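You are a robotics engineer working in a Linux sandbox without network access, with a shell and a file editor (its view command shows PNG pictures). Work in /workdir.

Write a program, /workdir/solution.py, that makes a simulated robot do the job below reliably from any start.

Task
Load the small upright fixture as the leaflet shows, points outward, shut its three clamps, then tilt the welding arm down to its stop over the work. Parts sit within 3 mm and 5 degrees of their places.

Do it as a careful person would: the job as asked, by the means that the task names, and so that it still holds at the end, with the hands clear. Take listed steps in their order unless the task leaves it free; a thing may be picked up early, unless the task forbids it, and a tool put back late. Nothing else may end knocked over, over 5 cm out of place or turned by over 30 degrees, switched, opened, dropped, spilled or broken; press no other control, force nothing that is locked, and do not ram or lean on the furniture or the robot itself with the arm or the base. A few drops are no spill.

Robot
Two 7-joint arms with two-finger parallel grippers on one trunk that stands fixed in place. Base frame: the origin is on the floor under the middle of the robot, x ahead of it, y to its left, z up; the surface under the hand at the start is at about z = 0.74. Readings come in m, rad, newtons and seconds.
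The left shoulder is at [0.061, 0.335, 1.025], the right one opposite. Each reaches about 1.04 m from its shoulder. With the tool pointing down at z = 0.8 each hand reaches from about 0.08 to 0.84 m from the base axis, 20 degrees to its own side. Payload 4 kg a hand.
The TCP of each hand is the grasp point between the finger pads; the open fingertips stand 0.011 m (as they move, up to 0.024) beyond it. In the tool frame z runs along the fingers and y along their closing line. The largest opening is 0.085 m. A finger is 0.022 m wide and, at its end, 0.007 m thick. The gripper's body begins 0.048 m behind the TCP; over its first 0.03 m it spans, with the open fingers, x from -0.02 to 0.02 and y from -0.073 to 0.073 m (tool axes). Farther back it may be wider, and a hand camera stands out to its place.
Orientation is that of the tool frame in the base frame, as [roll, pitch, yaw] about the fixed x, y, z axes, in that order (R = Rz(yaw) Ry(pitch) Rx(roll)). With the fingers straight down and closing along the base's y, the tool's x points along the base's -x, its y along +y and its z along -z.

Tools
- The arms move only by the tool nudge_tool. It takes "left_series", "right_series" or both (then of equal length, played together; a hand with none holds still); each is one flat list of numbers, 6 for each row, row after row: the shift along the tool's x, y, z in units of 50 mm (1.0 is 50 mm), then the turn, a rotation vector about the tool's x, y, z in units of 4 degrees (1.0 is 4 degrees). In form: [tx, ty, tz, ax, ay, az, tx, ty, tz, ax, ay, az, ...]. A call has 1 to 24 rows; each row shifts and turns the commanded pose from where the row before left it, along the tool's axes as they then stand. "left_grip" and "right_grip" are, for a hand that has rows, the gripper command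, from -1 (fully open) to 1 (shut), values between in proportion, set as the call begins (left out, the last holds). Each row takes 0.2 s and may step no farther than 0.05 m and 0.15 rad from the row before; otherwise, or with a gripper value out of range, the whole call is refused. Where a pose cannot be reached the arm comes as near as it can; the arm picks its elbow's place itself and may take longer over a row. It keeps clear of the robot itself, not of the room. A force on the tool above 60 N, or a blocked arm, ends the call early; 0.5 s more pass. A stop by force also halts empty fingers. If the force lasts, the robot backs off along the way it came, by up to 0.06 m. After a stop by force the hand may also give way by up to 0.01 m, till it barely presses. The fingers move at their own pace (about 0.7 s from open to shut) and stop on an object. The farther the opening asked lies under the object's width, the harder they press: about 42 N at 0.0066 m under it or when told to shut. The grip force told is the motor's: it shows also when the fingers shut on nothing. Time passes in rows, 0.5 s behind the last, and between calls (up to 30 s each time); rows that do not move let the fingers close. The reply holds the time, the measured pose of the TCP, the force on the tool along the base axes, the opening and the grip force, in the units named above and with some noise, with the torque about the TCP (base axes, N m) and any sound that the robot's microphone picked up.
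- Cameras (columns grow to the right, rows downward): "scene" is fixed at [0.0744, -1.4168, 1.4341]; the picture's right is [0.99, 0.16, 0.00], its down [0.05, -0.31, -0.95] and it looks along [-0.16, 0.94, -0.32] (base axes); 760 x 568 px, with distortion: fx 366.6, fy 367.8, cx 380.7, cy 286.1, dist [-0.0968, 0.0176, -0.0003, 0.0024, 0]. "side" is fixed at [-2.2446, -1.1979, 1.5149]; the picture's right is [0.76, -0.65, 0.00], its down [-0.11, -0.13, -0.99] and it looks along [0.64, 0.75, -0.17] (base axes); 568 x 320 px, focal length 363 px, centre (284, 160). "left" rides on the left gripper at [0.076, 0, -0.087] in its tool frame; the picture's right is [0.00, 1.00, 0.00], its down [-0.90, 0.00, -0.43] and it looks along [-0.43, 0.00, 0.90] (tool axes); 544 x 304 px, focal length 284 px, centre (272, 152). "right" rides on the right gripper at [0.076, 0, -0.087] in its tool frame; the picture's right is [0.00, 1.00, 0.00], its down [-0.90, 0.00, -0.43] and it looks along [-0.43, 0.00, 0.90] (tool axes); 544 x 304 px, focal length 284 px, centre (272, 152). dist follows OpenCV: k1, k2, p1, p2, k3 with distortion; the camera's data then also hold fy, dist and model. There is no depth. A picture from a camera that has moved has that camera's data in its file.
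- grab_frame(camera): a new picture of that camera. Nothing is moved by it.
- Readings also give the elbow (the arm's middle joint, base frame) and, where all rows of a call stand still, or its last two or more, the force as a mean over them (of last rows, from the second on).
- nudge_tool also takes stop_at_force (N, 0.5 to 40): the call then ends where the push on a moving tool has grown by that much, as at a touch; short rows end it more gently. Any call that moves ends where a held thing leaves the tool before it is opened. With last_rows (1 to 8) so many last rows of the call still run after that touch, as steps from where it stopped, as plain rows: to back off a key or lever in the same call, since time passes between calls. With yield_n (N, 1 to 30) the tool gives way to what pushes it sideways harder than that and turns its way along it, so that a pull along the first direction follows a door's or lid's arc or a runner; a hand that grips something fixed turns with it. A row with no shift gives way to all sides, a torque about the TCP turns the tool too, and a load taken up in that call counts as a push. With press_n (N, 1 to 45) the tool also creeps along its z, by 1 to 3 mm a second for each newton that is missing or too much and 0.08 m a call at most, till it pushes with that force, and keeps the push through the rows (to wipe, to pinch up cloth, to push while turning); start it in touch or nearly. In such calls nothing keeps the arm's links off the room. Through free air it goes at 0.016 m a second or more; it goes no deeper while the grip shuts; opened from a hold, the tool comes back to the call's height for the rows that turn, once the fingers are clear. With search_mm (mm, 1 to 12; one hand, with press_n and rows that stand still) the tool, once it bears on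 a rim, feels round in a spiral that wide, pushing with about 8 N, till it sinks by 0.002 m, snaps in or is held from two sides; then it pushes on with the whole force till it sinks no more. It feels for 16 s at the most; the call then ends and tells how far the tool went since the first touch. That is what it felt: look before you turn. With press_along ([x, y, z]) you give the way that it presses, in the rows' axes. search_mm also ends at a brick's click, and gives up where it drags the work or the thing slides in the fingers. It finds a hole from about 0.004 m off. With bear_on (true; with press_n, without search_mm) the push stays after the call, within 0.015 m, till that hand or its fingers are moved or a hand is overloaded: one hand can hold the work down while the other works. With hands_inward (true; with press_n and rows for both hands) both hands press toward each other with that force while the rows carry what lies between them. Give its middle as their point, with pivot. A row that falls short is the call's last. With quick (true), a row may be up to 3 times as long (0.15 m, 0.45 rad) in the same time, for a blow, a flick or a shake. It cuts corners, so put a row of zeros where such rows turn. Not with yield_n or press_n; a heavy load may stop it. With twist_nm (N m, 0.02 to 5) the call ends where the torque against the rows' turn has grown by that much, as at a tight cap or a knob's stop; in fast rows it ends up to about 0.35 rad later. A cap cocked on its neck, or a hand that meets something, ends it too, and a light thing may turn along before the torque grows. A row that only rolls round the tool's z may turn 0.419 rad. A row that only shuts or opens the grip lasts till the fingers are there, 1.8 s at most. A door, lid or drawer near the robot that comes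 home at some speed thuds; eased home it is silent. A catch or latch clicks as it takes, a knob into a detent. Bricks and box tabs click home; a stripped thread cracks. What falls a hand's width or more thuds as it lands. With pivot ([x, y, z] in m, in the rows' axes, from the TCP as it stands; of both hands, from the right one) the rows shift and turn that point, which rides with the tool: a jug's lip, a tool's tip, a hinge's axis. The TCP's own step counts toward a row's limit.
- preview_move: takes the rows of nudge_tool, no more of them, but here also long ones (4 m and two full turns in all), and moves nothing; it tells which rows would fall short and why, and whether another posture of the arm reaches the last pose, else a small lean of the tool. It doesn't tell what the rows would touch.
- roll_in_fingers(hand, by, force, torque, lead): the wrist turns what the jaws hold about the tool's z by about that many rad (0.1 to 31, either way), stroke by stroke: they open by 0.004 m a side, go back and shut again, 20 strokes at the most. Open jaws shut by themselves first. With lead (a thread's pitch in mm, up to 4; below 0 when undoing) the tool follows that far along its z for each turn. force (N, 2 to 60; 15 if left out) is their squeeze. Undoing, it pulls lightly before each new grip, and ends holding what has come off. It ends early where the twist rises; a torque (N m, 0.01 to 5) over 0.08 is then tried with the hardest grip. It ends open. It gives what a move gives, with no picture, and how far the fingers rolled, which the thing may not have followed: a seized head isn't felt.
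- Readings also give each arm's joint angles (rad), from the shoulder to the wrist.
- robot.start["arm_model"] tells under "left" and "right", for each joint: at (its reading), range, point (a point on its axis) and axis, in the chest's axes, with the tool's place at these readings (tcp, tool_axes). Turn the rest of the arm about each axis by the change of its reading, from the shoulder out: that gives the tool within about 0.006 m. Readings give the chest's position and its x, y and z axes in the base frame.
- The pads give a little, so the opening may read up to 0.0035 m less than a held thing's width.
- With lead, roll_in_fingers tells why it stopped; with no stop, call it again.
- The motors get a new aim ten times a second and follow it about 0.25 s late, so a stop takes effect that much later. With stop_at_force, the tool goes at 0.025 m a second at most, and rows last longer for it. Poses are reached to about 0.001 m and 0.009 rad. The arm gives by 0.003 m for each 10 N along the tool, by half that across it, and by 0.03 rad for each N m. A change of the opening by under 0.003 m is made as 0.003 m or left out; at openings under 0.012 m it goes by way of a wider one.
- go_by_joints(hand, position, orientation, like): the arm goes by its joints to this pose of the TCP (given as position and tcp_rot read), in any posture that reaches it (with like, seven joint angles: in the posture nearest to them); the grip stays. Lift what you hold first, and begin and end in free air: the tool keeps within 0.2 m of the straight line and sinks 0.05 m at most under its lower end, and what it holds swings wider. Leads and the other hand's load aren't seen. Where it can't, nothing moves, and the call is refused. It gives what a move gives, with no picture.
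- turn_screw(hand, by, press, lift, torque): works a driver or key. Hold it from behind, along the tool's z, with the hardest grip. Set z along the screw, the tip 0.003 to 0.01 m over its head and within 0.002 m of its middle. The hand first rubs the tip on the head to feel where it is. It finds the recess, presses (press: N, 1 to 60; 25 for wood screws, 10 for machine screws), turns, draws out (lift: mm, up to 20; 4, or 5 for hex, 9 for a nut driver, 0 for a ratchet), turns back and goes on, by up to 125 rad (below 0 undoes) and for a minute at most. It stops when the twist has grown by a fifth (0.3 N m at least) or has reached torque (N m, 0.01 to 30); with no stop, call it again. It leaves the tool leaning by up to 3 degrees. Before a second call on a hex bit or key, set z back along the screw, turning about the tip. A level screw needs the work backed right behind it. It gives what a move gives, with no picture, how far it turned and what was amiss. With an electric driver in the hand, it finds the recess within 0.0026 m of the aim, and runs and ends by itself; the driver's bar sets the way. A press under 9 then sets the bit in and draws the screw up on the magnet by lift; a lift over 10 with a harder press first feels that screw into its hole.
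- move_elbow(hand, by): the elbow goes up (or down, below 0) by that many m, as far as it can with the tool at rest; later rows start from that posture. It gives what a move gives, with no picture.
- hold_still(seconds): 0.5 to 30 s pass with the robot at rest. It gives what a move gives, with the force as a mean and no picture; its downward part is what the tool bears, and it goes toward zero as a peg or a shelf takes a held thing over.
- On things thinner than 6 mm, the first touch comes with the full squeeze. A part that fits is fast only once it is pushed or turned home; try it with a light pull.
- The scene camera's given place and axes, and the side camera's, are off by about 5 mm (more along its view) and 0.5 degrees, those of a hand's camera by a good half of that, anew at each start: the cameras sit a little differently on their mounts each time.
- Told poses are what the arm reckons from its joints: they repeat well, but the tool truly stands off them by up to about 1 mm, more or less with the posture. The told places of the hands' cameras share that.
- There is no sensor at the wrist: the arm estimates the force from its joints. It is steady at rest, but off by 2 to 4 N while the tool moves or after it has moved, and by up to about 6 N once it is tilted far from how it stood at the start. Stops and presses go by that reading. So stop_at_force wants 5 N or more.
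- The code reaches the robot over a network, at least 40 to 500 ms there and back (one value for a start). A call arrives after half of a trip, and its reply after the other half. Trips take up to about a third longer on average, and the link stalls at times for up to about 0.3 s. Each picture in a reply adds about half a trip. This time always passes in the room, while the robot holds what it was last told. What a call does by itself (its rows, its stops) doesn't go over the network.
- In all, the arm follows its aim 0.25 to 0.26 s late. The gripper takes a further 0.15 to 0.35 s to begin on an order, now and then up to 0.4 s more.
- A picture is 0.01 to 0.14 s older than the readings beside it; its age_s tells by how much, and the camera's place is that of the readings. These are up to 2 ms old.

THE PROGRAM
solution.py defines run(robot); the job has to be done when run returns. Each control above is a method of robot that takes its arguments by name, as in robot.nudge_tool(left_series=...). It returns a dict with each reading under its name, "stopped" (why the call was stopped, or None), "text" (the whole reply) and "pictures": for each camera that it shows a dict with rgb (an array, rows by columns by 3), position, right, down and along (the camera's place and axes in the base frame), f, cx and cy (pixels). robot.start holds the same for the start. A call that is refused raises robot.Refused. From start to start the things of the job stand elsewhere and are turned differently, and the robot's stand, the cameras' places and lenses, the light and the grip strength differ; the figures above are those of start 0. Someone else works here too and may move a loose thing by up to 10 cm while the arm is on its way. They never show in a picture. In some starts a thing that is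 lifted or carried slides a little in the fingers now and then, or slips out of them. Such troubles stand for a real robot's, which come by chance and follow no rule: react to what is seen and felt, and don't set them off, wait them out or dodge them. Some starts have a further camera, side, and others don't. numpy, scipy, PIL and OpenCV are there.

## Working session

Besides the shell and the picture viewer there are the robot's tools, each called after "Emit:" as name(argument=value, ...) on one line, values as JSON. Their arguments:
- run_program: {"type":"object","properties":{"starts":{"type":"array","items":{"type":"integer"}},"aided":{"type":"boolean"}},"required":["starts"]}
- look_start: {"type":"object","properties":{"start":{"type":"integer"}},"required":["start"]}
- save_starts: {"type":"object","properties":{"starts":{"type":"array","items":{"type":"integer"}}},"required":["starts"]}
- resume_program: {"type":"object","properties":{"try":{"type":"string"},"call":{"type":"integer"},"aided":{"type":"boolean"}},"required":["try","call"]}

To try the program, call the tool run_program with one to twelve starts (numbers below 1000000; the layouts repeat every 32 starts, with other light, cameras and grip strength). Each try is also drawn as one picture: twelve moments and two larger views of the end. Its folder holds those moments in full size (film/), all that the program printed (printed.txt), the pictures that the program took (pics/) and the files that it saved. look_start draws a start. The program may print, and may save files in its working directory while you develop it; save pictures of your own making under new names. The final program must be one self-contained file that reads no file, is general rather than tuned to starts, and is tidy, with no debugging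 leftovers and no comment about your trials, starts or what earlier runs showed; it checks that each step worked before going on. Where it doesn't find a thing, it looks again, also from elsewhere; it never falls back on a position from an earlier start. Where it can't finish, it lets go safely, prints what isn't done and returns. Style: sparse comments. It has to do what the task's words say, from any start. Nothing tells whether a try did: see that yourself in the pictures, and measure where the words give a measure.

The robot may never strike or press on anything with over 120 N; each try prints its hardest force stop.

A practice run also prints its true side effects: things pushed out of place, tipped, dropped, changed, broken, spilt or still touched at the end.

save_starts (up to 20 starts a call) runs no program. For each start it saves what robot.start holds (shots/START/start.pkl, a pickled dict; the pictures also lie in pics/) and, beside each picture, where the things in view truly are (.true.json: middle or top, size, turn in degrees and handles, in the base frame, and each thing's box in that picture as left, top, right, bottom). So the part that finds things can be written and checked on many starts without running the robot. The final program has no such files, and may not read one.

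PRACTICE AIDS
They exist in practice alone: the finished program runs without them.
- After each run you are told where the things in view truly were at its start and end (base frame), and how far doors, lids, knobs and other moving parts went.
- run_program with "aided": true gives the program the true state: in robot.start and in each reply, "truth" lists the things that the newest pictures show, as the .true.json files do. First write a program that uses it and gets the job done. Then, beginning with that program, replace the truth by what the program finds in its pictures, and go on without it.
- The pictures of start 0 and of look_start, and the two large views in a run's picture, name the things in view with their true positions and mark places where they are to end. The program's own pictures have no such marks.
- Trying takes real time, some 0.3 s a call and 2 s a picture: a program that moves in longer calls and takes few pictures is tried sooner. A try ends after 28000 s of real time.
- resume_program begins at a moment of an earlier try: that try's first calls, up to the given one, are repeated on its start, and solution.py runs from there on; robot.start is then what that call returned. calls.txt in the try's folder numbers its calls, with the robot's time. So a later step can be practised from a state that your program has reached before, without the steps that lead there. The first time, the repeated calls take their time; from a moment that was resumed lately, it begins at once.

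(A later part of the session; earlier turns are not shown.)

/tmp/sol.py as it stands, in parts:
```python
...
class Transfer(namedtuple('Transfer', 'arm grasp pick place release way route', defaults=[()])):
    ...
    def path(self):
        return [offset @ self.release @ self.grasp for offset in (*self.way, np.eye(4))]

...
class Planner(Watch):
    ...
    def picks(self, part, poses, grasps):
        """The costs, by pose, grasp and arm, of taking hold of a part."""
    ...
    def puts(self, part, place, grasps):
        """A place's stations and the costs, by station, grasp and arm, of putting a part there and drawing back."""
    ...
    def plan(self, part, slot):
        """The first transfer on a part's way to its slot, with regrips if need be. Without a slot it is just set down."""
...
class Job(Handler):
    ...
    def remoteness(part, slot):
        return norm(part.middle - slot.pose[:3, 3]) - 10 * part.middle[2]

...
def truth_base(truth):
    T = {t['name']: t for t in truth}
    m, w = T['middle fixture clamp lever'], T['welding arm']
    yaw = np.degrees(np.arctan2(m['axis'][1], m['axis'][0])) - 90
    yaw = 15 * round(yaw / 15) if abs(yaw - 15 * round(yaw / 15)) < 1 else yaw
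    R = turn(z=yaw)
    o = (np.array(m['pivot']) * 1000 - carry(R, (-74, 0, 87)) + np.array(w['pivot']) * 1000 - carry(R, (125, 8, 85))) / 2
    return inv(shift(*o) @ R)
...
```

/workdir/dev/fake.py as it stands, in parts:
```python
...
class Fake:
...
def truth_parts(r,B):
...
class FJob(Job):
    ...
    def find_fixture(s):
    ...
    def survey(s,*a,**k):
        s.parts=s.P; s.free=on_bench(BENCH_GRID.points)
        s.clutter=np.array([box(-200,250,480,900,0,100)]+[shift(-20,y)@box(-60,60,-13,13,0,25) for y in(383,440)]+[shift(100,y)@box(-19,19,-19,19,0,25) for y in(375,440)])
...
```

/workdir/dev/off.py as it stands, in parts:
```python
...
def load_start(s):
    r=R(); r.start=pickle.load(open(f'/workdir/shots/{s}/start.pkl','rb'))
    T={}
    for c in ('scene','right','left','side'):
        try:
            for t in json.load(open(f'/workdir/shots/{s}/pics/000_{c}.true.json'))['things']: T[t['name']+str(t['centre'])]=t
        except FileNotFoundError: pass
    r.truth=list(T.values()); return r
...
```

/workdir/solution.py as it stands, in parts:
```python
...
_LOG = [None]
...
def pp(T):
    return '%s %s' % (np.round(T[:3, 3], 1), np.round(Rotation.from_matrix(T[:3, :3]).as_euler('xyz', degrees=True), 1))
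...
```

```bash
cd /workdir; tail -n 12 /tmp/o.txt; grep -n "trial 1" /tmp/o.txt | sed -n 1,40p | cut -c1-170
```

```text
103.7    trial 1 left [ 20.2 284.2  28.5] [ -0. -28. 178.] [-33.9 252.  116.1] [   0.   62. -150.] 6.1 0.7 (0, 1)
103.7    chain 51 [('left', array([-20., 260.,   0.]), 6.8), ('left', array([-0., 76., 35.]), 3.4)]
103.7 PICK left upright left None 0 [ 20.2 284.2  28.5] [ -0. -28. 178.] [-20. 260.   0.] [ 0.  0. 30.]
107.8 PUT left upright left None 0 [ 20.2 284.2  28.5] [ -0. -28. 178.] [-20. 260.   0.] [ 0.  0. 30.]
108.8    trial 0 left [-25.2 257.  161.6] [ 0.  0. 30.] [ -6.3  76.5 196.4] [0. 0. 0.] 4.7 -0.1 (0, 1)
108.9    trial 1 left [-25.2 257.  161.6] [ 0.  0. 30.] [ -6.3  76.5 196.4] [0. 0. 0.] 4.6 -0.8 (0, 1)
108.9    chain 10 [('left', array([-0., 76., 35.]), 3.8)]
108.9 PICK left upright left left upright 0 [-25.2 257.  161.6] [ 0.  0. 30.] [-0.3 76.5 34.8] [0. 0. 0.]
112.6 PUT left upright left left upright 0 [-25.2 257.  161.6] [ 0.  0. 30.] [-0.3 76.5 34.8] [0. 0. 0.]
112.8 slot left upright [-0.3  1.3  0. ] 0.0
load the cross tube: no way to move the cross tube on
117.8 SETBACK no way to move the cross tube on
42:  8.4    trial 1 left [-105.7 -210.2   31.5] [ -0.  45. 120.] [-11.3 -75.2  61.3] [  0.  45. 180.] 9.3 0.1 (0, 1)
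43:  8.5    trial 1 right [ -90.9 -225.2   33.1] [  0.  22. -11.] [ -94.6 -216.9   33.1] [ 0. 22. 30.] 5.1 -0.2 (0, 1)
48: 11.5    trial 1 left [-105.7 -210.2   31.5] [ -0.  45. 120.] [-11.3 -75.2  61.3] [  0.  45. 180.] 6.7 0.1 (0, 1)
66: 19.9    trial 1 right [ 149.2 -237.5   32.9] [  0. -32.  78.] [-8.7 75.2 62.7] [ -0. -32.   0.] 11.3 inf (0, 1)
70: 22.4    trial 1 right [ 148.6 -240.1   31.5] [   0.   45. -102.] [-11.3  75.2  61.3] [   0.   45. -180.] 13.1 inf (0, 1)
73: 24.8    trial 1 right [ 148.6 -240.1   31.5] [ -0. -45.  78.] [-11.3  75.2  61.3] [ -0. -45.  -0.] 15.0 inf (0, 1)
75: 27.0    trial 1 right [ 152.8 -220.5   32.9] [   0.  -32. -102.] [-8.7 75.2 62.7] [ -0. -32.   0.] 15.8 inf (0, 1)
76: 29.3    trial 1 right [ 148.8 -239.2   32.2] [   0.   40. -102.] [-10.4  75.2  62. ] [   0.   40. -180.] 16.1 inf (0, 1)
80: 31.7    trial 1 right [ 148.8 -239.2   32.2] [  0. -40.  78.] [-10.4  75.2  62. ] [  0. -40.   0.] 19.1 inf (0, 1)
86: 34.5    trial 1 right [ 148.8 -239.2   32.2] [   0.   40. -102.] [-10.4  75.2  62. ] [   0.   40. -180.] 24.1 inf (0, 1)
89: 36.9    trial 1 right [ 149.2 -237.5   32.9] [  0. -32.  78.] [-8.7 75.2 62.7] [ -0. -32.   0.] 24.8 inf (0, 1)
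92: 39.2    trial 1 right [ 152.8 -220.5   32.9] [   0.  -32. -102.] [-8.7 75.2 62.7] [ -0. -32.   0.] 28.0 inf (0, 1)
93: 41.3    trial 1 right [ 148.6 -240.1   31.5] [ -0. -45.  78.] [-11.3  75.2  61.3] [ -0. -45.  -0.] 28.7 inf (0, 1)
94: 43.4    trial 1 right [ 148.6 -240.1   31.5] [   0.   45. -102.] [-11.3  75.2  61.3] [   0.   45. -180.] 28.9 inf (0, 1)
99: 45.8    trial 1 right [ 148.8 -239.2   32.2] [  0. -40.  78.] [-10.4  75.2  62. ] [  0. -40.   0.] 34.6 inf (0, 1)
100: 48.1    trial 1 right [ 148.8 -239.2   32.2] [   0.   40. -102.] [-10.4  75.2  62. ] [   0.   40. -180.] 34.8 inf (0, 1)
102: 50.4    trial 1 right [ 148.8 -239.2   32.2] [  0. -40.  78.] [-10.4  75.2  62. ] [  0. -40.   0.] 37.9 inf (0, 1)
116: 55.6    trial 1 right [ 149.2 -237.5   32.9] [  0. -32.  78.] [-8.7 75.2 62.7] [ -0. -32.   0.] 11.3 inf (0, 1)
120: 58.0    trial 1 right [ 148.6 -240.1   31.5] [   0.   45. -102.] [-11.3  75.2  61.3] [   0.   45. -180.] 13.1 inf (0, 1)
128: 60.4    trial 1 right [ 148.6 -240.1   31.5] [ -0. -45.  78.] [-11.3  75.2  61.3] [ -0. -45.  -0.] 15.0 inf (0, 1)
130: 62.5    trial 1 right [ 152.8 -220.5   32.9] [   0.  -32. -102.] [-8.7 75.2 62.7] [ -0. -32.   0.] 15.8 inf (0, 1)
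131: 64.7    trial 1 right [ 148.8 -239.2   32.2] [   0.   40. -102.] [-10.4  75.2  62. ] [   0.   40. -180.] 16.1 inf (0, 1)
149: 67.4    trial 1 right [ 148.8 -239.2   32.2] [  0. -40.  78.] [-10.4  75.2  62. ] [  0. -40.   0.] 19.1 inf (0, 1)
155: 68.7    trial 1 left [-132.   -97.6   32.2] [-0. 40. 90.] [-10.4  75.2  62. ] [   0.   40. -180.] 7.6 0.9 (0, 1)
156: 71.6    trial 1 right [ 144.9 -227.7   33.1] [  0.  22. 168.] [-132.  -101.8   33.1] [ 0. 22. 90.] 9.4 inf (0, 1)
159: 72.9    trial 1 left [ 142.5 -227.2   32.9] [  0.  32. 168.] [-132.   -99.3   32.9] [-0. 32. 90.] 8.3 1.4 (0, 1)
166: 76.3    trial 1 left [-132.   -97.6   32.2] [-0. 40. 90.] [-10.4  75.2  62. ] [   0.   40. -180.] 6.8 0.9 (0, 1)
170: 77.6    trial 1 left [-132.   -97.6   32.2] [  0. -40. -90.] [-10.4  75.2  62. ] [  0. -40.   0.] 7.5 0.9 (0, 1)
183: 85.4    trial 1 left [140.  174.  161.6] [ 0.  0. 90.] [ -6.3 -76.5 196.4] [ 0.  0. -0.] 5.6 0.0 (0, 1)
184: 85.7    trial 1 left [ 13.2 228.8  28.5] [-0. 28.  2.] [140.  196.  116.1] [  0. -62. -90.] 5.1 0.3 (0, 1)
189: 91.3    trial 1 left [140.  174.  161.6] [ 0.  0. 90.] [ -6.3 -76.5 196.4] [ 0.  0. -0.] 5.6 0.0 (0, 1)
202:100.0    trial 1 left [-25.2 257.  161.6] [ 0.  0. 30.] [ -6.3  76.5 196.4] [0. 0. 0.] 4.2 -0.8 (0, 1)
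203:101.9    trial 1 left [ 20.2 284.2  28.5] [ 0. 28. -2.] [-33.9 252.  116.1] [  0. -62.  30.] 5.4 inf (0, 1)
204:103.7    trial 1 left [ 20.2 284.2  28.5] [ -0. -28. 178.] [-33.9 252.  116.1] [   0.   62. -150.] 6.1 0.7 (0, 1)
209:108.9    trial 1 left [-25.2 257.  161.6] [ 0.  0. 30.] [ -6.3  76.5 196.4] [0. 0. 0.] 4.6 -0.8 (0, 1)
```

```bash
cd /workdir; cat > dev/tplan.py <<'EOF'
import sys; sys.path.insert(0,'/workdir/dev')
from fake import *
def state(st,filled):
    r=load_start(st); f=Fake(r.start); j=FJob(f); f.job=j; j.B=truth_base(r.truth); j.P=truth_parts(r,j.B)
    keep=sol._LOG[0]; sol._LOG[0]=open('/dev/null','w'); j.find_fixture(); j.survey(); sol._LOG[0]=keep
    for slot in j.slots[:filled]:
        p=min((p for p in j.parts if p.kind is slot.kind and not p.slot),key=lambda p:j.remoteness(p,slot)); p.pose=slot.pose; p.slot=slot; slot.part=p
    slot=j.slots[filled]; p=min((p for p in j.parts if p.kind is slot.kind and not p.slot),key=lambda p:j.remoteness(p,slot))
    return j,p,slot
if __name__=='__main__':
    j,p,slot=state(int(sys.argv[1]),int(sys.argv[2])); print(pp(p.pose))
    orig=j.cheapest
    def ch(part,grasps,picks,stations,puts,*a):
        print('grasps',len(grasps),'picks',picks.shape,np.isfinite(picks[-1]).sum(0),np.isfinite(picks).sum((0,1)),'puts',puts.shape,np.isfinite(puts).sum((0,1)),np.isfinite(puts[len(picks)-1:]).sum((0,1)),time.process_time())
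        return orig(part,grasps,picks,stations,puts,*a)
    j.cheapest=ch; j.plan(p,slot); print(time.process_time())
EOF
export OMP_NUM_THREADS=1 OPENBLAS_NUM_THREADS=1; python -W ignore dev/tplan.py 0 4 2>&1 | tail -20 | cut -c1-200
```

```text
[-75. -84.  10.] [0. 0. 0.]
grasps 896 picks (1, 896, 2) [0 0] [0 0] puts (192, 896, 2) [1280 1456] [1280 1456] 7.797536046
grasps 74 picks (145, 74, 2) [0 0] [2665 2451] puts (336, 74, 2) [2911 2808] [257 348] 9.664191422
Traceback (most recent call last):
  File "/workdir/dev/tplan.py", line 16, in <module>
    j.cheapest=ch; j.plan(p,slot); print(time.process_time())
                   ~~~~~~^^^^^^^^
  File "/tmp/sol.py", line 1667, in plan
    raise NoWay(f'no way to move the {kind.name} on')
sol.NoWay: no way to move the cross tube on
```

```bash
cd /workdir && wc -l dev/src/*.py dev/*.py && cat dev/src/10_geom.py dev/src/20_model.py
```

```text
   168 dev/src/10_geom.py
    99 dev/src/20_model.py
    88 dev/src/25_parts.py
   202 dev/src/30_arm.py
   236 dev/src/40_see.py
   313 dev/src/50_plan.py
   150 dev/src/60_watch.py
   188 dev/src/65_look.py
   365 dev/src/70_handle.py
   186 dev/src/80_job.py
    35 dev/base0.py
    99 dev/base1.py
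    15 dev/build.py
    25 dev/carve.py
   100 dev/fake.py
    49 dev/fingfit.py
   104 dev/fit0.py
    22 dev/fixfit.py
    38 dev/hook.py
    44 dev/kin0.py
     8 dev/lay.py
    13 dev/loads.py
    15 dev/mont.py
    28 dev/off.py
    23 dev/partfit.py
    11 dev/shots.py
    37 dev/show.py
     3 dev/sub.py
    12 dev/t1.py
    32 dev/t2.py
    49 dev/t3.py
    15 dev/t4.py
    22 dev/t5.py
    16 dev/t6.py
     9 dev/t7.py
    14 dev/t8.py
    14 dev/tcal.py
     8 dev/tend.py
    24 dev/thold.py
    13 dev/tpad.py
    18 dev/tpad2.py
    16 dev/tplan.py
    21 dev/tri.py
    24 dev/troute.py
    21 dev/truthutil.py
    35 dev/ttube.py
    18 dev/ttube2.py
    17 dev/ttube3.py
    11 dev/zoom.py
  3073 total
"""Loads the upright fixture, shuts its clamps and tilts the welding arm down.

Lengths are in mm, angles in degrees, poses are 4 x 4 matrices. The world frame is the fixture's:
origin on the bench between the nests, x toward the welding arm, y to the left, z up.
"""
import heapq
import itertools
import math
from collections import Counter, namedtuple
from contextlib import suppress
from dataclasses import dataclass, replace
from functools import cached_property, lru_cache, partial

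import cv2
import numpy as np
from numpy.linalg import inv, norm
from scipy.spatial import ConvexHull
from scipy.spatial.transform import Rotation


class Setback(Exception):
    """A step did not work out; the job goes on from what a new look shows."""


class Lost(Setback):
    """A part is not where it was thought to be."""

    def __init__(self, part, how='is not where it was'):
        super().__init__(f'the {part.kind.name} {how}')
        self.part = part


class Missing(Exception):
    """A search has found nothing."""


class NoWay(Setback):
    """No motion was found for a step; nothing has been touched."""


# ---------------------------------------------------------------- geometry

CORNERS = np.array(list(itertools.product((-1., 1.), repeat=3)))


def unit(v):
    return v / np.maximum(norm(v, axis=-1, keepdims=True), 1e-9)


def frame(axes, origin=(0, 0, 0)):
    pose = np.eye(4)
    pose[:3, :3], pose[:3, 3] = axes, origin
    return pose


def shift(x=0., y=0., z=0.):
    return frame(np.eye(3), (x, y, z))


def twist(v):
    return frame(cv2.Rodrigues(np.radians(np.array(v[3:6], float)))[0], v[:3])


def turn(x=0., y=0., z=0.):
    return twist((0, 0, 0, x, y, z))


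def about(point, rotation):
    return shift(*point) @ rotation @ inv(shift(*point))


def change(a, b):
    """Shift and rotation vector from pose a to pose b, in a's axes."""
    d = inv(a) @ b
    return np.r_[d[:3, 3], Rotation.from_matrix(d[:3, :3]).as_rotvec(degrees=True)]


def apart(a, b):
    d = change(a, b)
    return norm(d[:3]), norm(d[3:])


def carry(pose, points):
    return np.asarray(points, float) @ pose[:3, :3].T + pose[:3, 3]


def dense(path, step, angle):
    """The poses along a path, at most step and angle apart."""
    poses = [path[0]]
    for a, b in zip(path, path[1:]):
        d = change(a, b)
        n = max(1, int(np.ceil(max(norm(d[:3]) / step, norm(d[3:]) / angle) - 1e-6)))
        poses += [a @ twist(d * k / n) for k in range(1, n + 1)]
    return np.array(poses)


def straightened(path):
    """A path without the poses at which it just goes on as before."""
    bends = [b for a, b, c in zip(path, path[1:], path[2:]) if norm(change(a, b) - change(b, c)) > 0.01]
    return path[:1] + bends + path[1:][-1:]


def box(x0, x1, y0, y1, z0, z1):
    """A box is the matrix that maps the cube CORNERS onto it."""
    low, high = np.array([x0, y0, z0]), np.array([x1, y1, z1])
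    return frame(np.diag(np.abs(high - low) / 2), (low + high) / 2)


def rod(a, b, wide, thick=None):
    a, b = np.asarray(a, float), np.asarray(b, float)
    side = unit(np.cross(b - a, (1, 1e-4, 1e-3)))
    rods = np.zeros(a.shape[:-1] + (4, 4))
    rods[..., :3, :] = np.stack([np.cross(side, unit(b - a)) * wide, side * (thick or wide),
                                 (b - a) / 2, (a + b) / 2], -1)
    rods[..., 3, 3] = 1
    return rods


def gaps(boxes, others, reach):
    """For each row of boxes, its least separation from the others, capped at reach."""
    flat = boxes.reshape(-1, 4, 4)
    size, other_size = np.abs(flat[:, :3, :3]).sum(2) + reach, np.abs(others[:, :3, :3]).sum(2)
    near = np.ones((len(flat), len(others)), bool)
    for k in range(3):
        near &= np.abs(flat[:, k, 3, None] - others[:, k, 3]) < size[:, k, None] + other_size[:, k]
    i, j = np.nonzero(near)
    a, b = flat[i, :3, :3], others[j, :3, :3]
    u, v = unit(a.transpose(0, 2, 1)), unit(b.transpose(0, 2, 1))
    axes = unit(np.concatenate([u, v, np.cross(u[:, :, None], v[:, None]).reshape(-1, 9, 3) + 1e-7], 1))
    between = np.abs(axes @ (flat[i, :3, 3:] - others[j, :3, 3:]))[..., 0]
    least = np.full(len(flat), float(reach))
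    np.minimum.at(least, i, (between - np.abs(axes @ a).sum(2) - np.abs(axes @ b).sum(2)).max(1))
    return least.reshape(len(boxes), -1).min(1)


def lowest(boxes):
    """For each row of boxes, the height of its lowest corner."""
    return (boxes[..., 2, 3] - np.abs(boxes[..., 2, :3]).sum(-1)).min(-1)


def hidden(points, eye, boxes, skin=0.8):
    """Which points the boxes, shrunk by skin, hide from the eye."""
    to_cube = inv(boxes)
    start = np.einsum('bij,pj->pbi', to_cube[:, :3, :3], points) + to_cube[:, :3, 3]
    ray = to_cube[:, :3, :3] @ eye + to_cube[:, :3, 3] - start + 1e-9
    half = np.maximum(1 - skin / norm(boxes[:, :3, :3], axis=1), 0.2)
    a, b = (-half - start) / ray, (half - start) / ray
    return (np.minimum(a, b).max(2).clip(0, None) < np.maximum(a, b).min(2).clip(None, 1)).any(1)


def edges_of(vertices):
    """A convex solid's edges: two ends, two face normals, and (shows as an outline, shows as a crease, slack)."""
    vertices = np.array(vertices, float)
    hull = ConvexHull(vertices)
    normals = hull.equations[:, :3]
    return np.array([[*vertices[np.intersect1d(hull.simplices[i], hull.simplices[j])], normals[i], normals[j],
                      (1, normals[i] @ normals[j] < 0.5, 0)]
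                     for i in range(len(normals)) for j in hull.neighbors[i]
                     if j < i and normals[i] @ normals[j] < 0.999])


def line_edges(corners, normal, slack=0.):
    """The edges along a run of corners, which show from the side that the normal points to."""
    return np.array([[a, b, normal, normal, (0, 1, slack)] for a, b in zip(corners, corners[1:])], float)


def box_edges(boxes):
    return np.concatenate([edges_of(carry(b, CORNERS)) for b in boxes])
# ---------------------------------------------------------------- the hand

DOWN = turn(y=180)
OPEN = 85.
PADS = np.array([0., 0, 13])


def tip(width):
    """How far the fingertips stand beyond the TCP at an opening."""
    return 23.9 - 0.93 * (56.94 - np.sqrt(57.15 ** 2 - (width / 2 - 4.9) ** 2))


@lru_cache(None)
def hand_boxes(width):
    t, h, k = tip(width), width / 2, width / OPEN
    finger = [box(-11, 11, h, h + 7.5, t - 38, t), box(-11, 11, h, h + 14, t - 38, t - 6),
              box(-14, 14, h, h + 22, t - 55, t - 38), rod((0, h + 8, t - 45), (0, 13, -80), 20, 6),
              rod((0, h + 17 + 6 * k, t - 48), (0, 55 + 11 * k, -66 - 20 * k), 14, 8)]
    body = [box(-20, 20, -44, 44, -100, -48), box(-52, -30, -19, 19, -117, -80),
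            box(35, 66, -6, 6, -122, -98), rod((73.1, 0, -86), (84.8, 0, -106.8), 13.5, 15),
            box(35, 73, -46, 46, -160, -134), box(-25, 25, -55, 55, -195, -155)]
    wrist = [turn(z=a) @ box(-41, 41, -17, 17, -300, -92) for a in (0, 45, 90, 135)]
    return np.array(finger + [turn(z=180) @ b for b in finger] + body + wrist)


PAD_EDGES = np.concatenate([line_edges(np.multiply(corners, (1, side, 1)), (1, 0, -1)) for side in (1, -1) for corners in (
    [(11, 44.25, -25.9), (11, 49.5, -25.9), (11, 49.5, 8.3), (11, 44.25, 8.3), (11, 44.25, -25.9)],
    [(9.3, 42.5, 10.8), (-10.5, 42.5, 10.8), (-10.5, 42.5, -20)])])


# ---------------------------------------------------------------- the fixture

MIRROR = np.diag([1., -1, 1, 1])
NEST_Y, NEST_Z = 75.2, 29.8


def both(boxes):
    return list(boxes) + [MIRROR @ b for b in boxes]


BARS = both([shift(y=NEST_Y) @ turn(z=a) @ box(26.2, 32.2, -18, 18, NEST_Z, 33.2) for a in (0, 90, 180, 270)])
STOPS = both([box(9, 18.9, 57.3, 62.35, 124.5, 178.8)]) + [box(8.4, 18.3, -27.9, 27.9, 69, 84.5)]
PLATES = both([box(-32, 32, NEST_Y - 32, NEST_Y + 32, 25, NEST_Z), box(13.6, 19, 57.4, 167.7, 124.5, 178.4),
               box(19.9, 40.7, 125.2, 145.05, 6.7, 178.3)]) + [
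    box(-39.7, 54.9, -169.9, 169.9, 0, 6.7), box(-89.6, 19, -27.5, 27.5, 64, 69),
    box(56, 155.3, -30.1, 54.8, 0, 5.9)]
FITTINGS = both([box(-8, 14, 114, 158, 143, 161), box(10, 14, 114, 130, 136, 168), box(-4, 6, 99, 114, 147, 157),
                 box(-12, 12, NEST_Y - 12, NEST_Y + 12, 6.7, 25)]) + [
    box(-84, -41, -9, 9, 69, 92), box(-56, -41, -16, 16, 69, 73), box(-41, -23.5, -5, 5, 77, 87), box(-46, -20, -12, 12, 6.7, 64),
    box(105, 145, -14, 44, 5.9, 102)]
FIXTURE = np.array(BARS + STOPS + PLATES + FITTINGS)
FIXTURE_EDGES = box_edges(BARS + STOPS + PLATES)
BENCH = box(-900, 900, -1200, 1200, -100, 0)
BENCH_TOP = (-178, 420, -296, 470)
LEAFLETS = np.array([box(248, 600, -222, 222, 108, 147), rod((286, 0, 120), (480, 0, 386), 40, 222),
                     box(270, 900, 250, 1200, 0, 330), *both([box(245, 600, 194, 222, 0, 110)])])


def on_bench(points):
    return ((points[..., :2] > BENCH_TOP[::2]) & (points[..., :2] < BENCH_TOP[1::2])).all(-1)


def brink(points):
    """How far points lie from the bench's open edges."""
    return (points[..., :2] - BENCH_TOP[::2]).min(-1)


class Lever:
    """A handle that swings about the z axis of its hinge; its x axis points to the grip when it is open."""

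    def __init__(self, name, colour, hinge, radius, travel, boxes):
        self.name, self.colour, self.hinge, self.radius, self.travel = name, colour, hinge, radius, travel
        self.shape, self.angle, self.home = np.array(boxes), 0., False

    def pose(self, angle):
        return self.hinge @ turn(z=angle)

    def grip(self, angle):
        return carry(self.pose(angle), (self.radius, 0, 0))

    def boxes(self):
        return self.pose(self.angle) @ self.shape


def clamp_levers():
    shape = [box(0, 30, -4.5, 4.5, -3.5, 3.5), box(29, 61, -5, 5, -5, 5), box(35, 55, -7, 7, -7, 7)]
    left = shift(-3.5, 148.5, 152) @ turn(z=201.7) @ turn(x=180)
    right = shift(-3.5, -148.5, 152) @ turn(z=158.3)
    middle = shift(-73.5, 0, 87) @ turn(x=90) @ turn(z=67.6)
    return [Lever(name + ' clamp', 'red', hinge, 45, 98, shape)
            for name, hinge in (('left', left), ('right', right), ('middle', middle))]


def welding_arm():
    hinge = shift(125, 8, 85) @ turn(x=90) @ turn(z=90)
    shape = [box(116, 134, -1, 17, 85, 245), box(108, 142, -9, 25, 236, 270), box(114, 136, -3, 19, 268, 317),
             rod((112, -1, 242), (52, -51, 188), 11), rod((135, 15, 250), (172, 38, 272), 11),
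             rod((172, 40, 272), (150, 42, 90), 12)]
    return Lever('welding arm', 'orange', hinge, 208, 50, inv(hinge) @ np.array(shape))
```

```bash
cd /workdir && cat dev/src/25_parts.py dev/src/30_arm.py
```

```text
# ---------------------------------------------------------------- the parts

class Kind:
    """A part's shape, its symmetries, the ways it can rest on the bench and the ways to take hold of it.
    ways_round are turns of it that look much alike."""

    def __init__(self, name, width, solids, boxes, symmetries, rests, grasps, edges=None, ways_round=(np.eye(4),)):
        self.name, self.width, self.solids = name, width, [np.array(s, float) for s in solids]
        self.edges = np.concatenate([edges_of(s) for s in solids]) if edges is None else edges
        self.points = np.concatenate(self.solids)
        self.middle = (self.points.min(0) + self.points.max(0)) / 2
        self.boxes, self.symmetries, self.rests, self.ways_round = np.array(boxes), symmetries, rests, ways_round
        self.shades = self.boxes[:len(solids) * (len(solids) > 1)]
        self.grasps = [(cost, pose @ shift(z=-tip(width))) for cost, pose in grasps]


class Part:
    def __init__(self, kind, pose):
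        self.kind, self.pose, self.slot = kind, pose, None

    @property
    def middle(self):
        return carry(self.pose, self.kind.middle)

    def boxes(self):
        return self.pose @ self.kind.boxes


def square(half, z):
    return [(a * half, b * half, z) for a in (-1, 1) for b in (-1, 1)]


def tube(half, bore, low, high, slope, placed=np.eye(4)):
    """The corners and the edges of a square tube with rounded corners whose upper end is cut at a slope."""
    def at(x, y, upper):
        return carry(placed, (x, y, high + slope * y if upper else low))

    sides = [turn(z=a)[:2, :2] for a in (0, 90, 180, 270, 0)]
    solid = [at(*side @ (half, y * half), upper) for side in sides[:4] for y in (-0.81, 0.81) for upper in (0, 1)]
    edges = [edges_of(solid)]
    edges[0][:, 4, 2] = np.where(norm(edges[0][:, 0] - edges[0][:, 1], axis=1) > 50, 1.2, 0.25)
    for side, y in itertools.product(sides[:4], (-0.85, 0.85)):
        border = [at(*side @ (half - 0.2, y * half), upper) for upper in (0, 1)]
        edges.append(line_edges(border, placed[:3, :2] @ side[:, 0], 1.2))
    for upper, normal in enumerate(((0, 0, -1), (0, -slope, 1))):
        edges.append(line_edges([at(*side @ (bore, bore), upper) for side in sides], placed[:3, :3] @ normal, 0.25))
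    return solid, np.concatenate(edges)


def corner_rise(lean):
    """How far the middle of a leaning fingertip stands above its lowest corner."""
    return 11 * abs(np.sin(np.radians(lean)))


def foot_kind():
    grasps = [(max(-lean, 2.5 * lean) / 100, shift(lean / 8, 0, 6.8 + corner_rise(lean)) @ turn(y=-lean) @ DOWN)
              for lean in (-50, -45, -40, -32, -22, -11, 0, 11, 22, 32, 40, 45, 50)]
    return Kind('foot', 18.4, [square(25, 0) + square(25, 5), square(9.2, 5) + square(9.2, 18.7) + square(7, 22)],
                [box(-25, 25, -25, 25, 0, 5), box(-9.2, 9.2, -9.2, 9.2, 5, 22)],
                [turn(z=a) for a in (0, 90, 180, 270)], [np.eye(4)], grasps)


def upright_kind():
    solid, edges = tube(12.5, 9.3, 0, 171.3, 1)
    grasps = [(abs(lean) / 60, turn(z=a) @ shift(lean / 8 - 6, 0, 138) @ turn(y=-lean) @ DOWN)
              for a in (0, 180) for lean in (0, 12, 24)]
    for a, lean, z, flip in itertools.product((0, 90, 180, 270), (50, 62, 75, 90), (55, 80, 105, 130, 146), (0, 180)):
        grasps.append((abs(z - 105) / 60 + abs(lean - 62) / 80 + flip / 600, turn(z=a)
                       @ shift(10 - corner_rise(90 - lean), 0, z) @ turn(y=-lean) @ DOWN @ turn(z=flip)))
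    ways_round = [about((0, 0, 86), turn(x=b)) @ turn(z=a) for a in (0, 180, 90, 270) for b in (0, 180)]
    lying = [shift(-86, 0, 12.5) @ turn(y=90) @ way for way in ways_round]
    boxes = [box(-12.5, 12.5, y, 12.5, low, high) for y, low, high in ((-12.5, 0, 160), (-5, 160, 173), (4, 173, 185))]
    return Kind('upright', 25, [solid], boxes, [np.eye(4)], lying, grasps, edges, ways_round)


def cross_kind():
    solid, edges = tube(10, 7.7, -62, 62, 0, turn(x=90))
    grasps = [(abs(y) / 100 + abs(lean) / 60 + (z > -5) * 0.2,
               shift(0, y, z + corner_rise(lean)) @ turn(x=lean) @ turn(z=90) @ DOWN)
              for y in (-50, -40, -32, -24, 0, 24, 36, 50) for lean in (-30, -15, -8, 0, 8, 15, 30) for z in (-7.5, -2)]
    return Kind('cross tube', 20, [solid], [box(-10, 10, -62, 62, -10, 10)],
                [turn(y=a) @ turn(z=b) for a in (0, 90, 180, 270) for b in (0, 180)],
                [shift(z=10) @ turn(z=90)], grasps, edges)


FOOT, UPRIGHT, CROSS = foot_kind(), upright_kind(), cross_kind()
NEEDED = {FOOT: 2, UPRIGHT: 2, CROSS: 1}

# ---------------------------------------------------------------- the arms

STAND = np.array([box(-45, 45, -45, 45, 740, 1700), box(-160, 150, -450, 450, 640, 745)]
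                 + both([box(10, 110, 285, 385, 740, 1000)]))


class Chain:
    """An arm's kinematics in the robot's base frame; joint angles are in rad."""

    def __init__(self, start, name):
        model, chest = start['arm_model'][name], np.array(start['chest position'])
        self.home, self.range = np.array(model['at']), np.array(model['range'])
        self.points, self.axes = (np.array(model['point']) + chest) * 1000, unit(np.array(model['axis']))
        self.tool = frame(Rotation.from_matrix(np.transpose(model['tool_axes'])).as_matrix(),
                          (model['tcp'] + chest) * 1000)
        self.skew = np.array([np.cross(np.eye(3), axis) for axis in self.axes])
        self.straight, points, axes = (a[0] for a in self.forward(np.zeros((1, 7))))
        self.signs = np.sign(np.where(np.arange(7) % 2, axes[:, 1], axes[:, 2]))
        self.shoulder = points[1]
        self.lengths = np.diff(np.r_[points[1::2, 2], self.straight[2, 3]])

    def forward(self, q):
        """Tool poses, joint points and joint axes for rows of joint angles."""
        d = (q - self.home)[..., None, None]
        links = np.tile(np.eye(4), q.shape + (1, 1))
        links[..., :3, :3] += np.sin(d) * self.skew + (1 - np.cos(d)) * (self.skew @ self.skew)
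        links[..., :3, 3] = self.points - (links[..., :3, :3] @ self.points[..., None])[..., 0]
        for k in range(1, 7):
            links[:, k] = links[:, k - 1] @ links[:, k]
        points = (links[..., :3, :3] @ self.points[..., None])[..., 0] + links[..., :3, 3]
        return links[:, 6] @ self.tool, points, (links[..., :3, :3] @ self.axes[..., None])[..., 0]

    def follow(self, q, poses):
        """Joint paths of least motion from each posture in q through the poses, and their worst misses."""
        paths, worst = [], np.zeros(len(q))
        for pose in poses:
            for _ in range(3):
                tool, points, axes = self.forward(q)
                jacobian = np.concatenate([np.cross(axes, tool[:, None, :3, 3] - points) / 1000, axes], 2)
                spin = np.cross(tool[:, :3, :3], pose[:3, :3], axisa=1, axisb=0).sum(1) / 2
                miss = np.c_[(pose[:3, 3] - tool[:, :3, 3]) / 1000, spin]
                square = jacobian.transpose(0, 2, 1) @ jacobian + 1e-5 * np.eye(6)
                q = q + (jacobian @ np.linalg.solve(square, miss[..., None]))[..., 0]
            paths.append(q)
            worst = np.maximum(worst, norm(miss, axis=1))
        return np.stack(paths, 1), worst

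    def span(self, poses):
        """Distances from the shoulder to the wrist."""
        return norm(poses[..., :3, 3] - self.lengths[2] * poses[..., :3, 2] - self.shoulder, axis=-1)

    def postures(self, pose):
        """Postures with the elbow up that come close to a pose."""
        def euler(m):
            a, b = np.arctan2(m[1, 2], m[0, 2]), np.arccos(np.clip(m[2, 2], -1, 1))
            c = np.arctan2(m[2, 1], -m[2, 0])
            return (a, b, c), (a + np.pi, -b, c + np.pi)

        upper, fore, hand = self.lengths
        wrist = pose[:3, 3] - hand * pose[:3, 2] - self.shoulder
        span, way = min(norm(wrist), upper + fore - 1), unit(wrist)
        bend = np.arccos(np.clip((span ** 2 - upper ** 2 - fore ** 2) / (2 * upper * fore), -1, 1))
        lift = np.arctan2(fore * np.sin(bend), upper + fore * np.cos(bend))
        up, found = unit((0, 0, 1) - way * way[2]), []
        for swivel in np.radians(np.arange(-72, 73, 18)):
            z = np.cos(lift) * way + np.sin(lift) * (np.cos(swivel) * up + np.sin(swivel) * np.cross(way, up))
            x = unit(way - z * (way @ z))
            axes = np.c_[x, np.cross(z, x), z]
            rest = (axes @ turn(y=np.degrees(bend))[:3, :3]).T @ pose[:3, :3] @ self.straight[:3, :3].T
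            found += [np.r_[a, bend, b] * self.signs for a in euler(axes) for b in euler(rest)]
        q = (np.array(found) + np.pi) % (2 * np.pi) - np.pi
        return q[self.margin(q) > 0.04]

    def margin(self, q):
        return np.minimum(q - self.range[:, 0], self.range[:, 1] - q).min(-1)


class Arm:
    """One arm with its gripper and camera. 'told' poses are in the robot's frame, 'base' maps them to the world."""

    def __init__(self, robot, name, readings):
        self.robot, self.name, self.readings = robot, name, readings
        self.side = 1 if name == 'left' else -1
        self.chain = Chain(robot.start, name)
        self.base = self.mean_base = shift(-500, 0, -740)
        self.aim = self.told
        self.mount = inv(self.told) @ camera_pose(robot.start['pictures'][name])
        self.lens, self.wood = np.eye(4), None
        self.calibrated = self.parked = False
        self.load = self.hold = self.down = None
        self.refused = []

    def read(self, key):
        return np.array(self.readings[f'{self.name}_{key}'], float)

    @property
    def told(self):
        return frame(Rotation.from_euler('xyz', self.read('tcp_rot')).as_matrix(), self.read('position') * 1000)

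    @property
    def tool(self):
        return self.base @ self.told

    @property
    def joints(self):
        return self.read('joint angles')

    @property
    def width(self):
        return float(self.read('opening') * 1000)

    @property
    def force(self):
        return self.base[:3, :3] @ self.read('wrist_force')

    def boxes(self):
        hand = hand_boxes(round(self.width))
        return hand if self.load is None else np.concatenate([hand, self.hold @ self.load.kind.boxes])

    def links(self, q):
        """Tool poses and the boxes of upper arm and forearm, in the world."""
        tools, points, _ = self.chain.forward(q)
        shoulder, elbow, wrist = points[:, 1], points[:, 3], points[:, 5]
        links = np.stack([rod(shoulder + 0.3 * (elbow - shoulder), elbow + 45 * unit(elbow - shoulder), 50),
                          rod(elbow, wrist + 45 * unit(wrist - elbow), 48)], 1)
        return self.base @ tools, self.base @ links

    def call(self, control, **arguments):
        try:
            reply = getattr(self.robot, control)(**arguments)
        except self.robot.Refused as refusal:
            raise NoWay(f'{control} was refused: {refusal}')
        self.readings.update(reply)
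        if self.load is not None:
            self.load.pose = self.tool @ self.hold
        log_call(self, control, arguments, reply)  # DEV
        return reply

    def play(self, poses, **options):
        """Sends told poses as rows; returns why the motion ended early, if it did."""
        for first in range(0, len(poses), 24):
            path = [self.aim, *poses[first:first + 24]]
            rows = [change(a, b) / (50, 50, 50, 4, 4, 4) for a, b in zip(path, path[1:])]
            reply = self.call('nudge_tool', **{self.name + '_series': np.ravel(rows).tolist()}, **options)
            distance, angle = apart(path[-1], self.told)
            trouble = reply['stopped'] or ('out of reach' if 'out of reach' in reply['text'] or distance > 20 else None)
            astray = (distance > 2.5 or angle > 1.2) and norm(self.force) < 7
            self.aim = self.told if trouble or astray else path[-1]
            if trouble:
                return trouble
        return None

    def move(self, path, step=30., touch=None, trim=False):
        """Moves through world poses. touch: force that ends it; trim: makes up for the present tracking error."""
        self.parked = False
        to_told = (self.aim @ inv(self.told) if trim else np.eye(4)) @ inv(self.base)
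        stops, poses = [self.aim, *(to_told @ pose for pose in path)], [self.aim]
        for a, b, c in zip(stops, stops[1:], stops[2:] + stops[-1:]):
            poses += list(dense([a, b], step, min(7, 1 + step / 4))[1:])
            if touch is None and unit(change(a, b)) @ unit(change(b, c)) < 0.85:
                poses.append(b)
        return self.play(poses[1:], **({} if touch is None else {'stop_at_force': touch}))

    def go(self, path, **options):
        trouble = self.move(path, **options)
        self.mind_load()
        if trouble:
            raise Setback(trouble)

    def mind_load(self):
        if self.load is not None and self.width < self.load.kind.width - 6:
            part, self.load = self.load, None
            raise Lost(part, 'slipped out')

    def swing(self, q):
        """Goes by the joints to a posture; tells whether the arm is now in it."""
        self.parked = False
        pose = self.chain.forward(q[None])[0][0]
        try:
            reply = self.call('go_by_joints', hand=self.name, position=(pose[:3, 3] / 1000).tolist(), like=q.tolist(),
                              orientation=Rotation.from_matrix(pose[:3, :3]).as_euler('xyz').tolist())
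        except NoWay as refusal:
            log('REFUSED', refusal, self.joints, q, pp(self.base @ pose @ inv(DOWN)))  # DEV
            self.refused.append(q)
            return False
        self.aim = pose if apart(pose, self.told)[0] < 5 else self.told
        if reply['stopped']:
            raise Setback(reply['stopped'])
        log('   swung', q, np.abs(self.joints - q).max().round(2))  # DEV
        return np.abs(self.joints - q).max() < 0.3

    def grip(self, width):
        command = float(np.clip(1 - 2 * width / OPEN, -1, 1))
        self.call('nudge_tool', **{self.name + '_series': [0.] * 30, self.name + '_grip': command})

    def rest(self):
        self.call('hold_still', seconds=0.5)


def camera_pose(picture):
    axes = np.c_[picture['right'], picture['down'], picture['along']]
    return frame(Rotation.from_matrix(axes).as_matrix(), np.array(picture['position']) * 1000)
```

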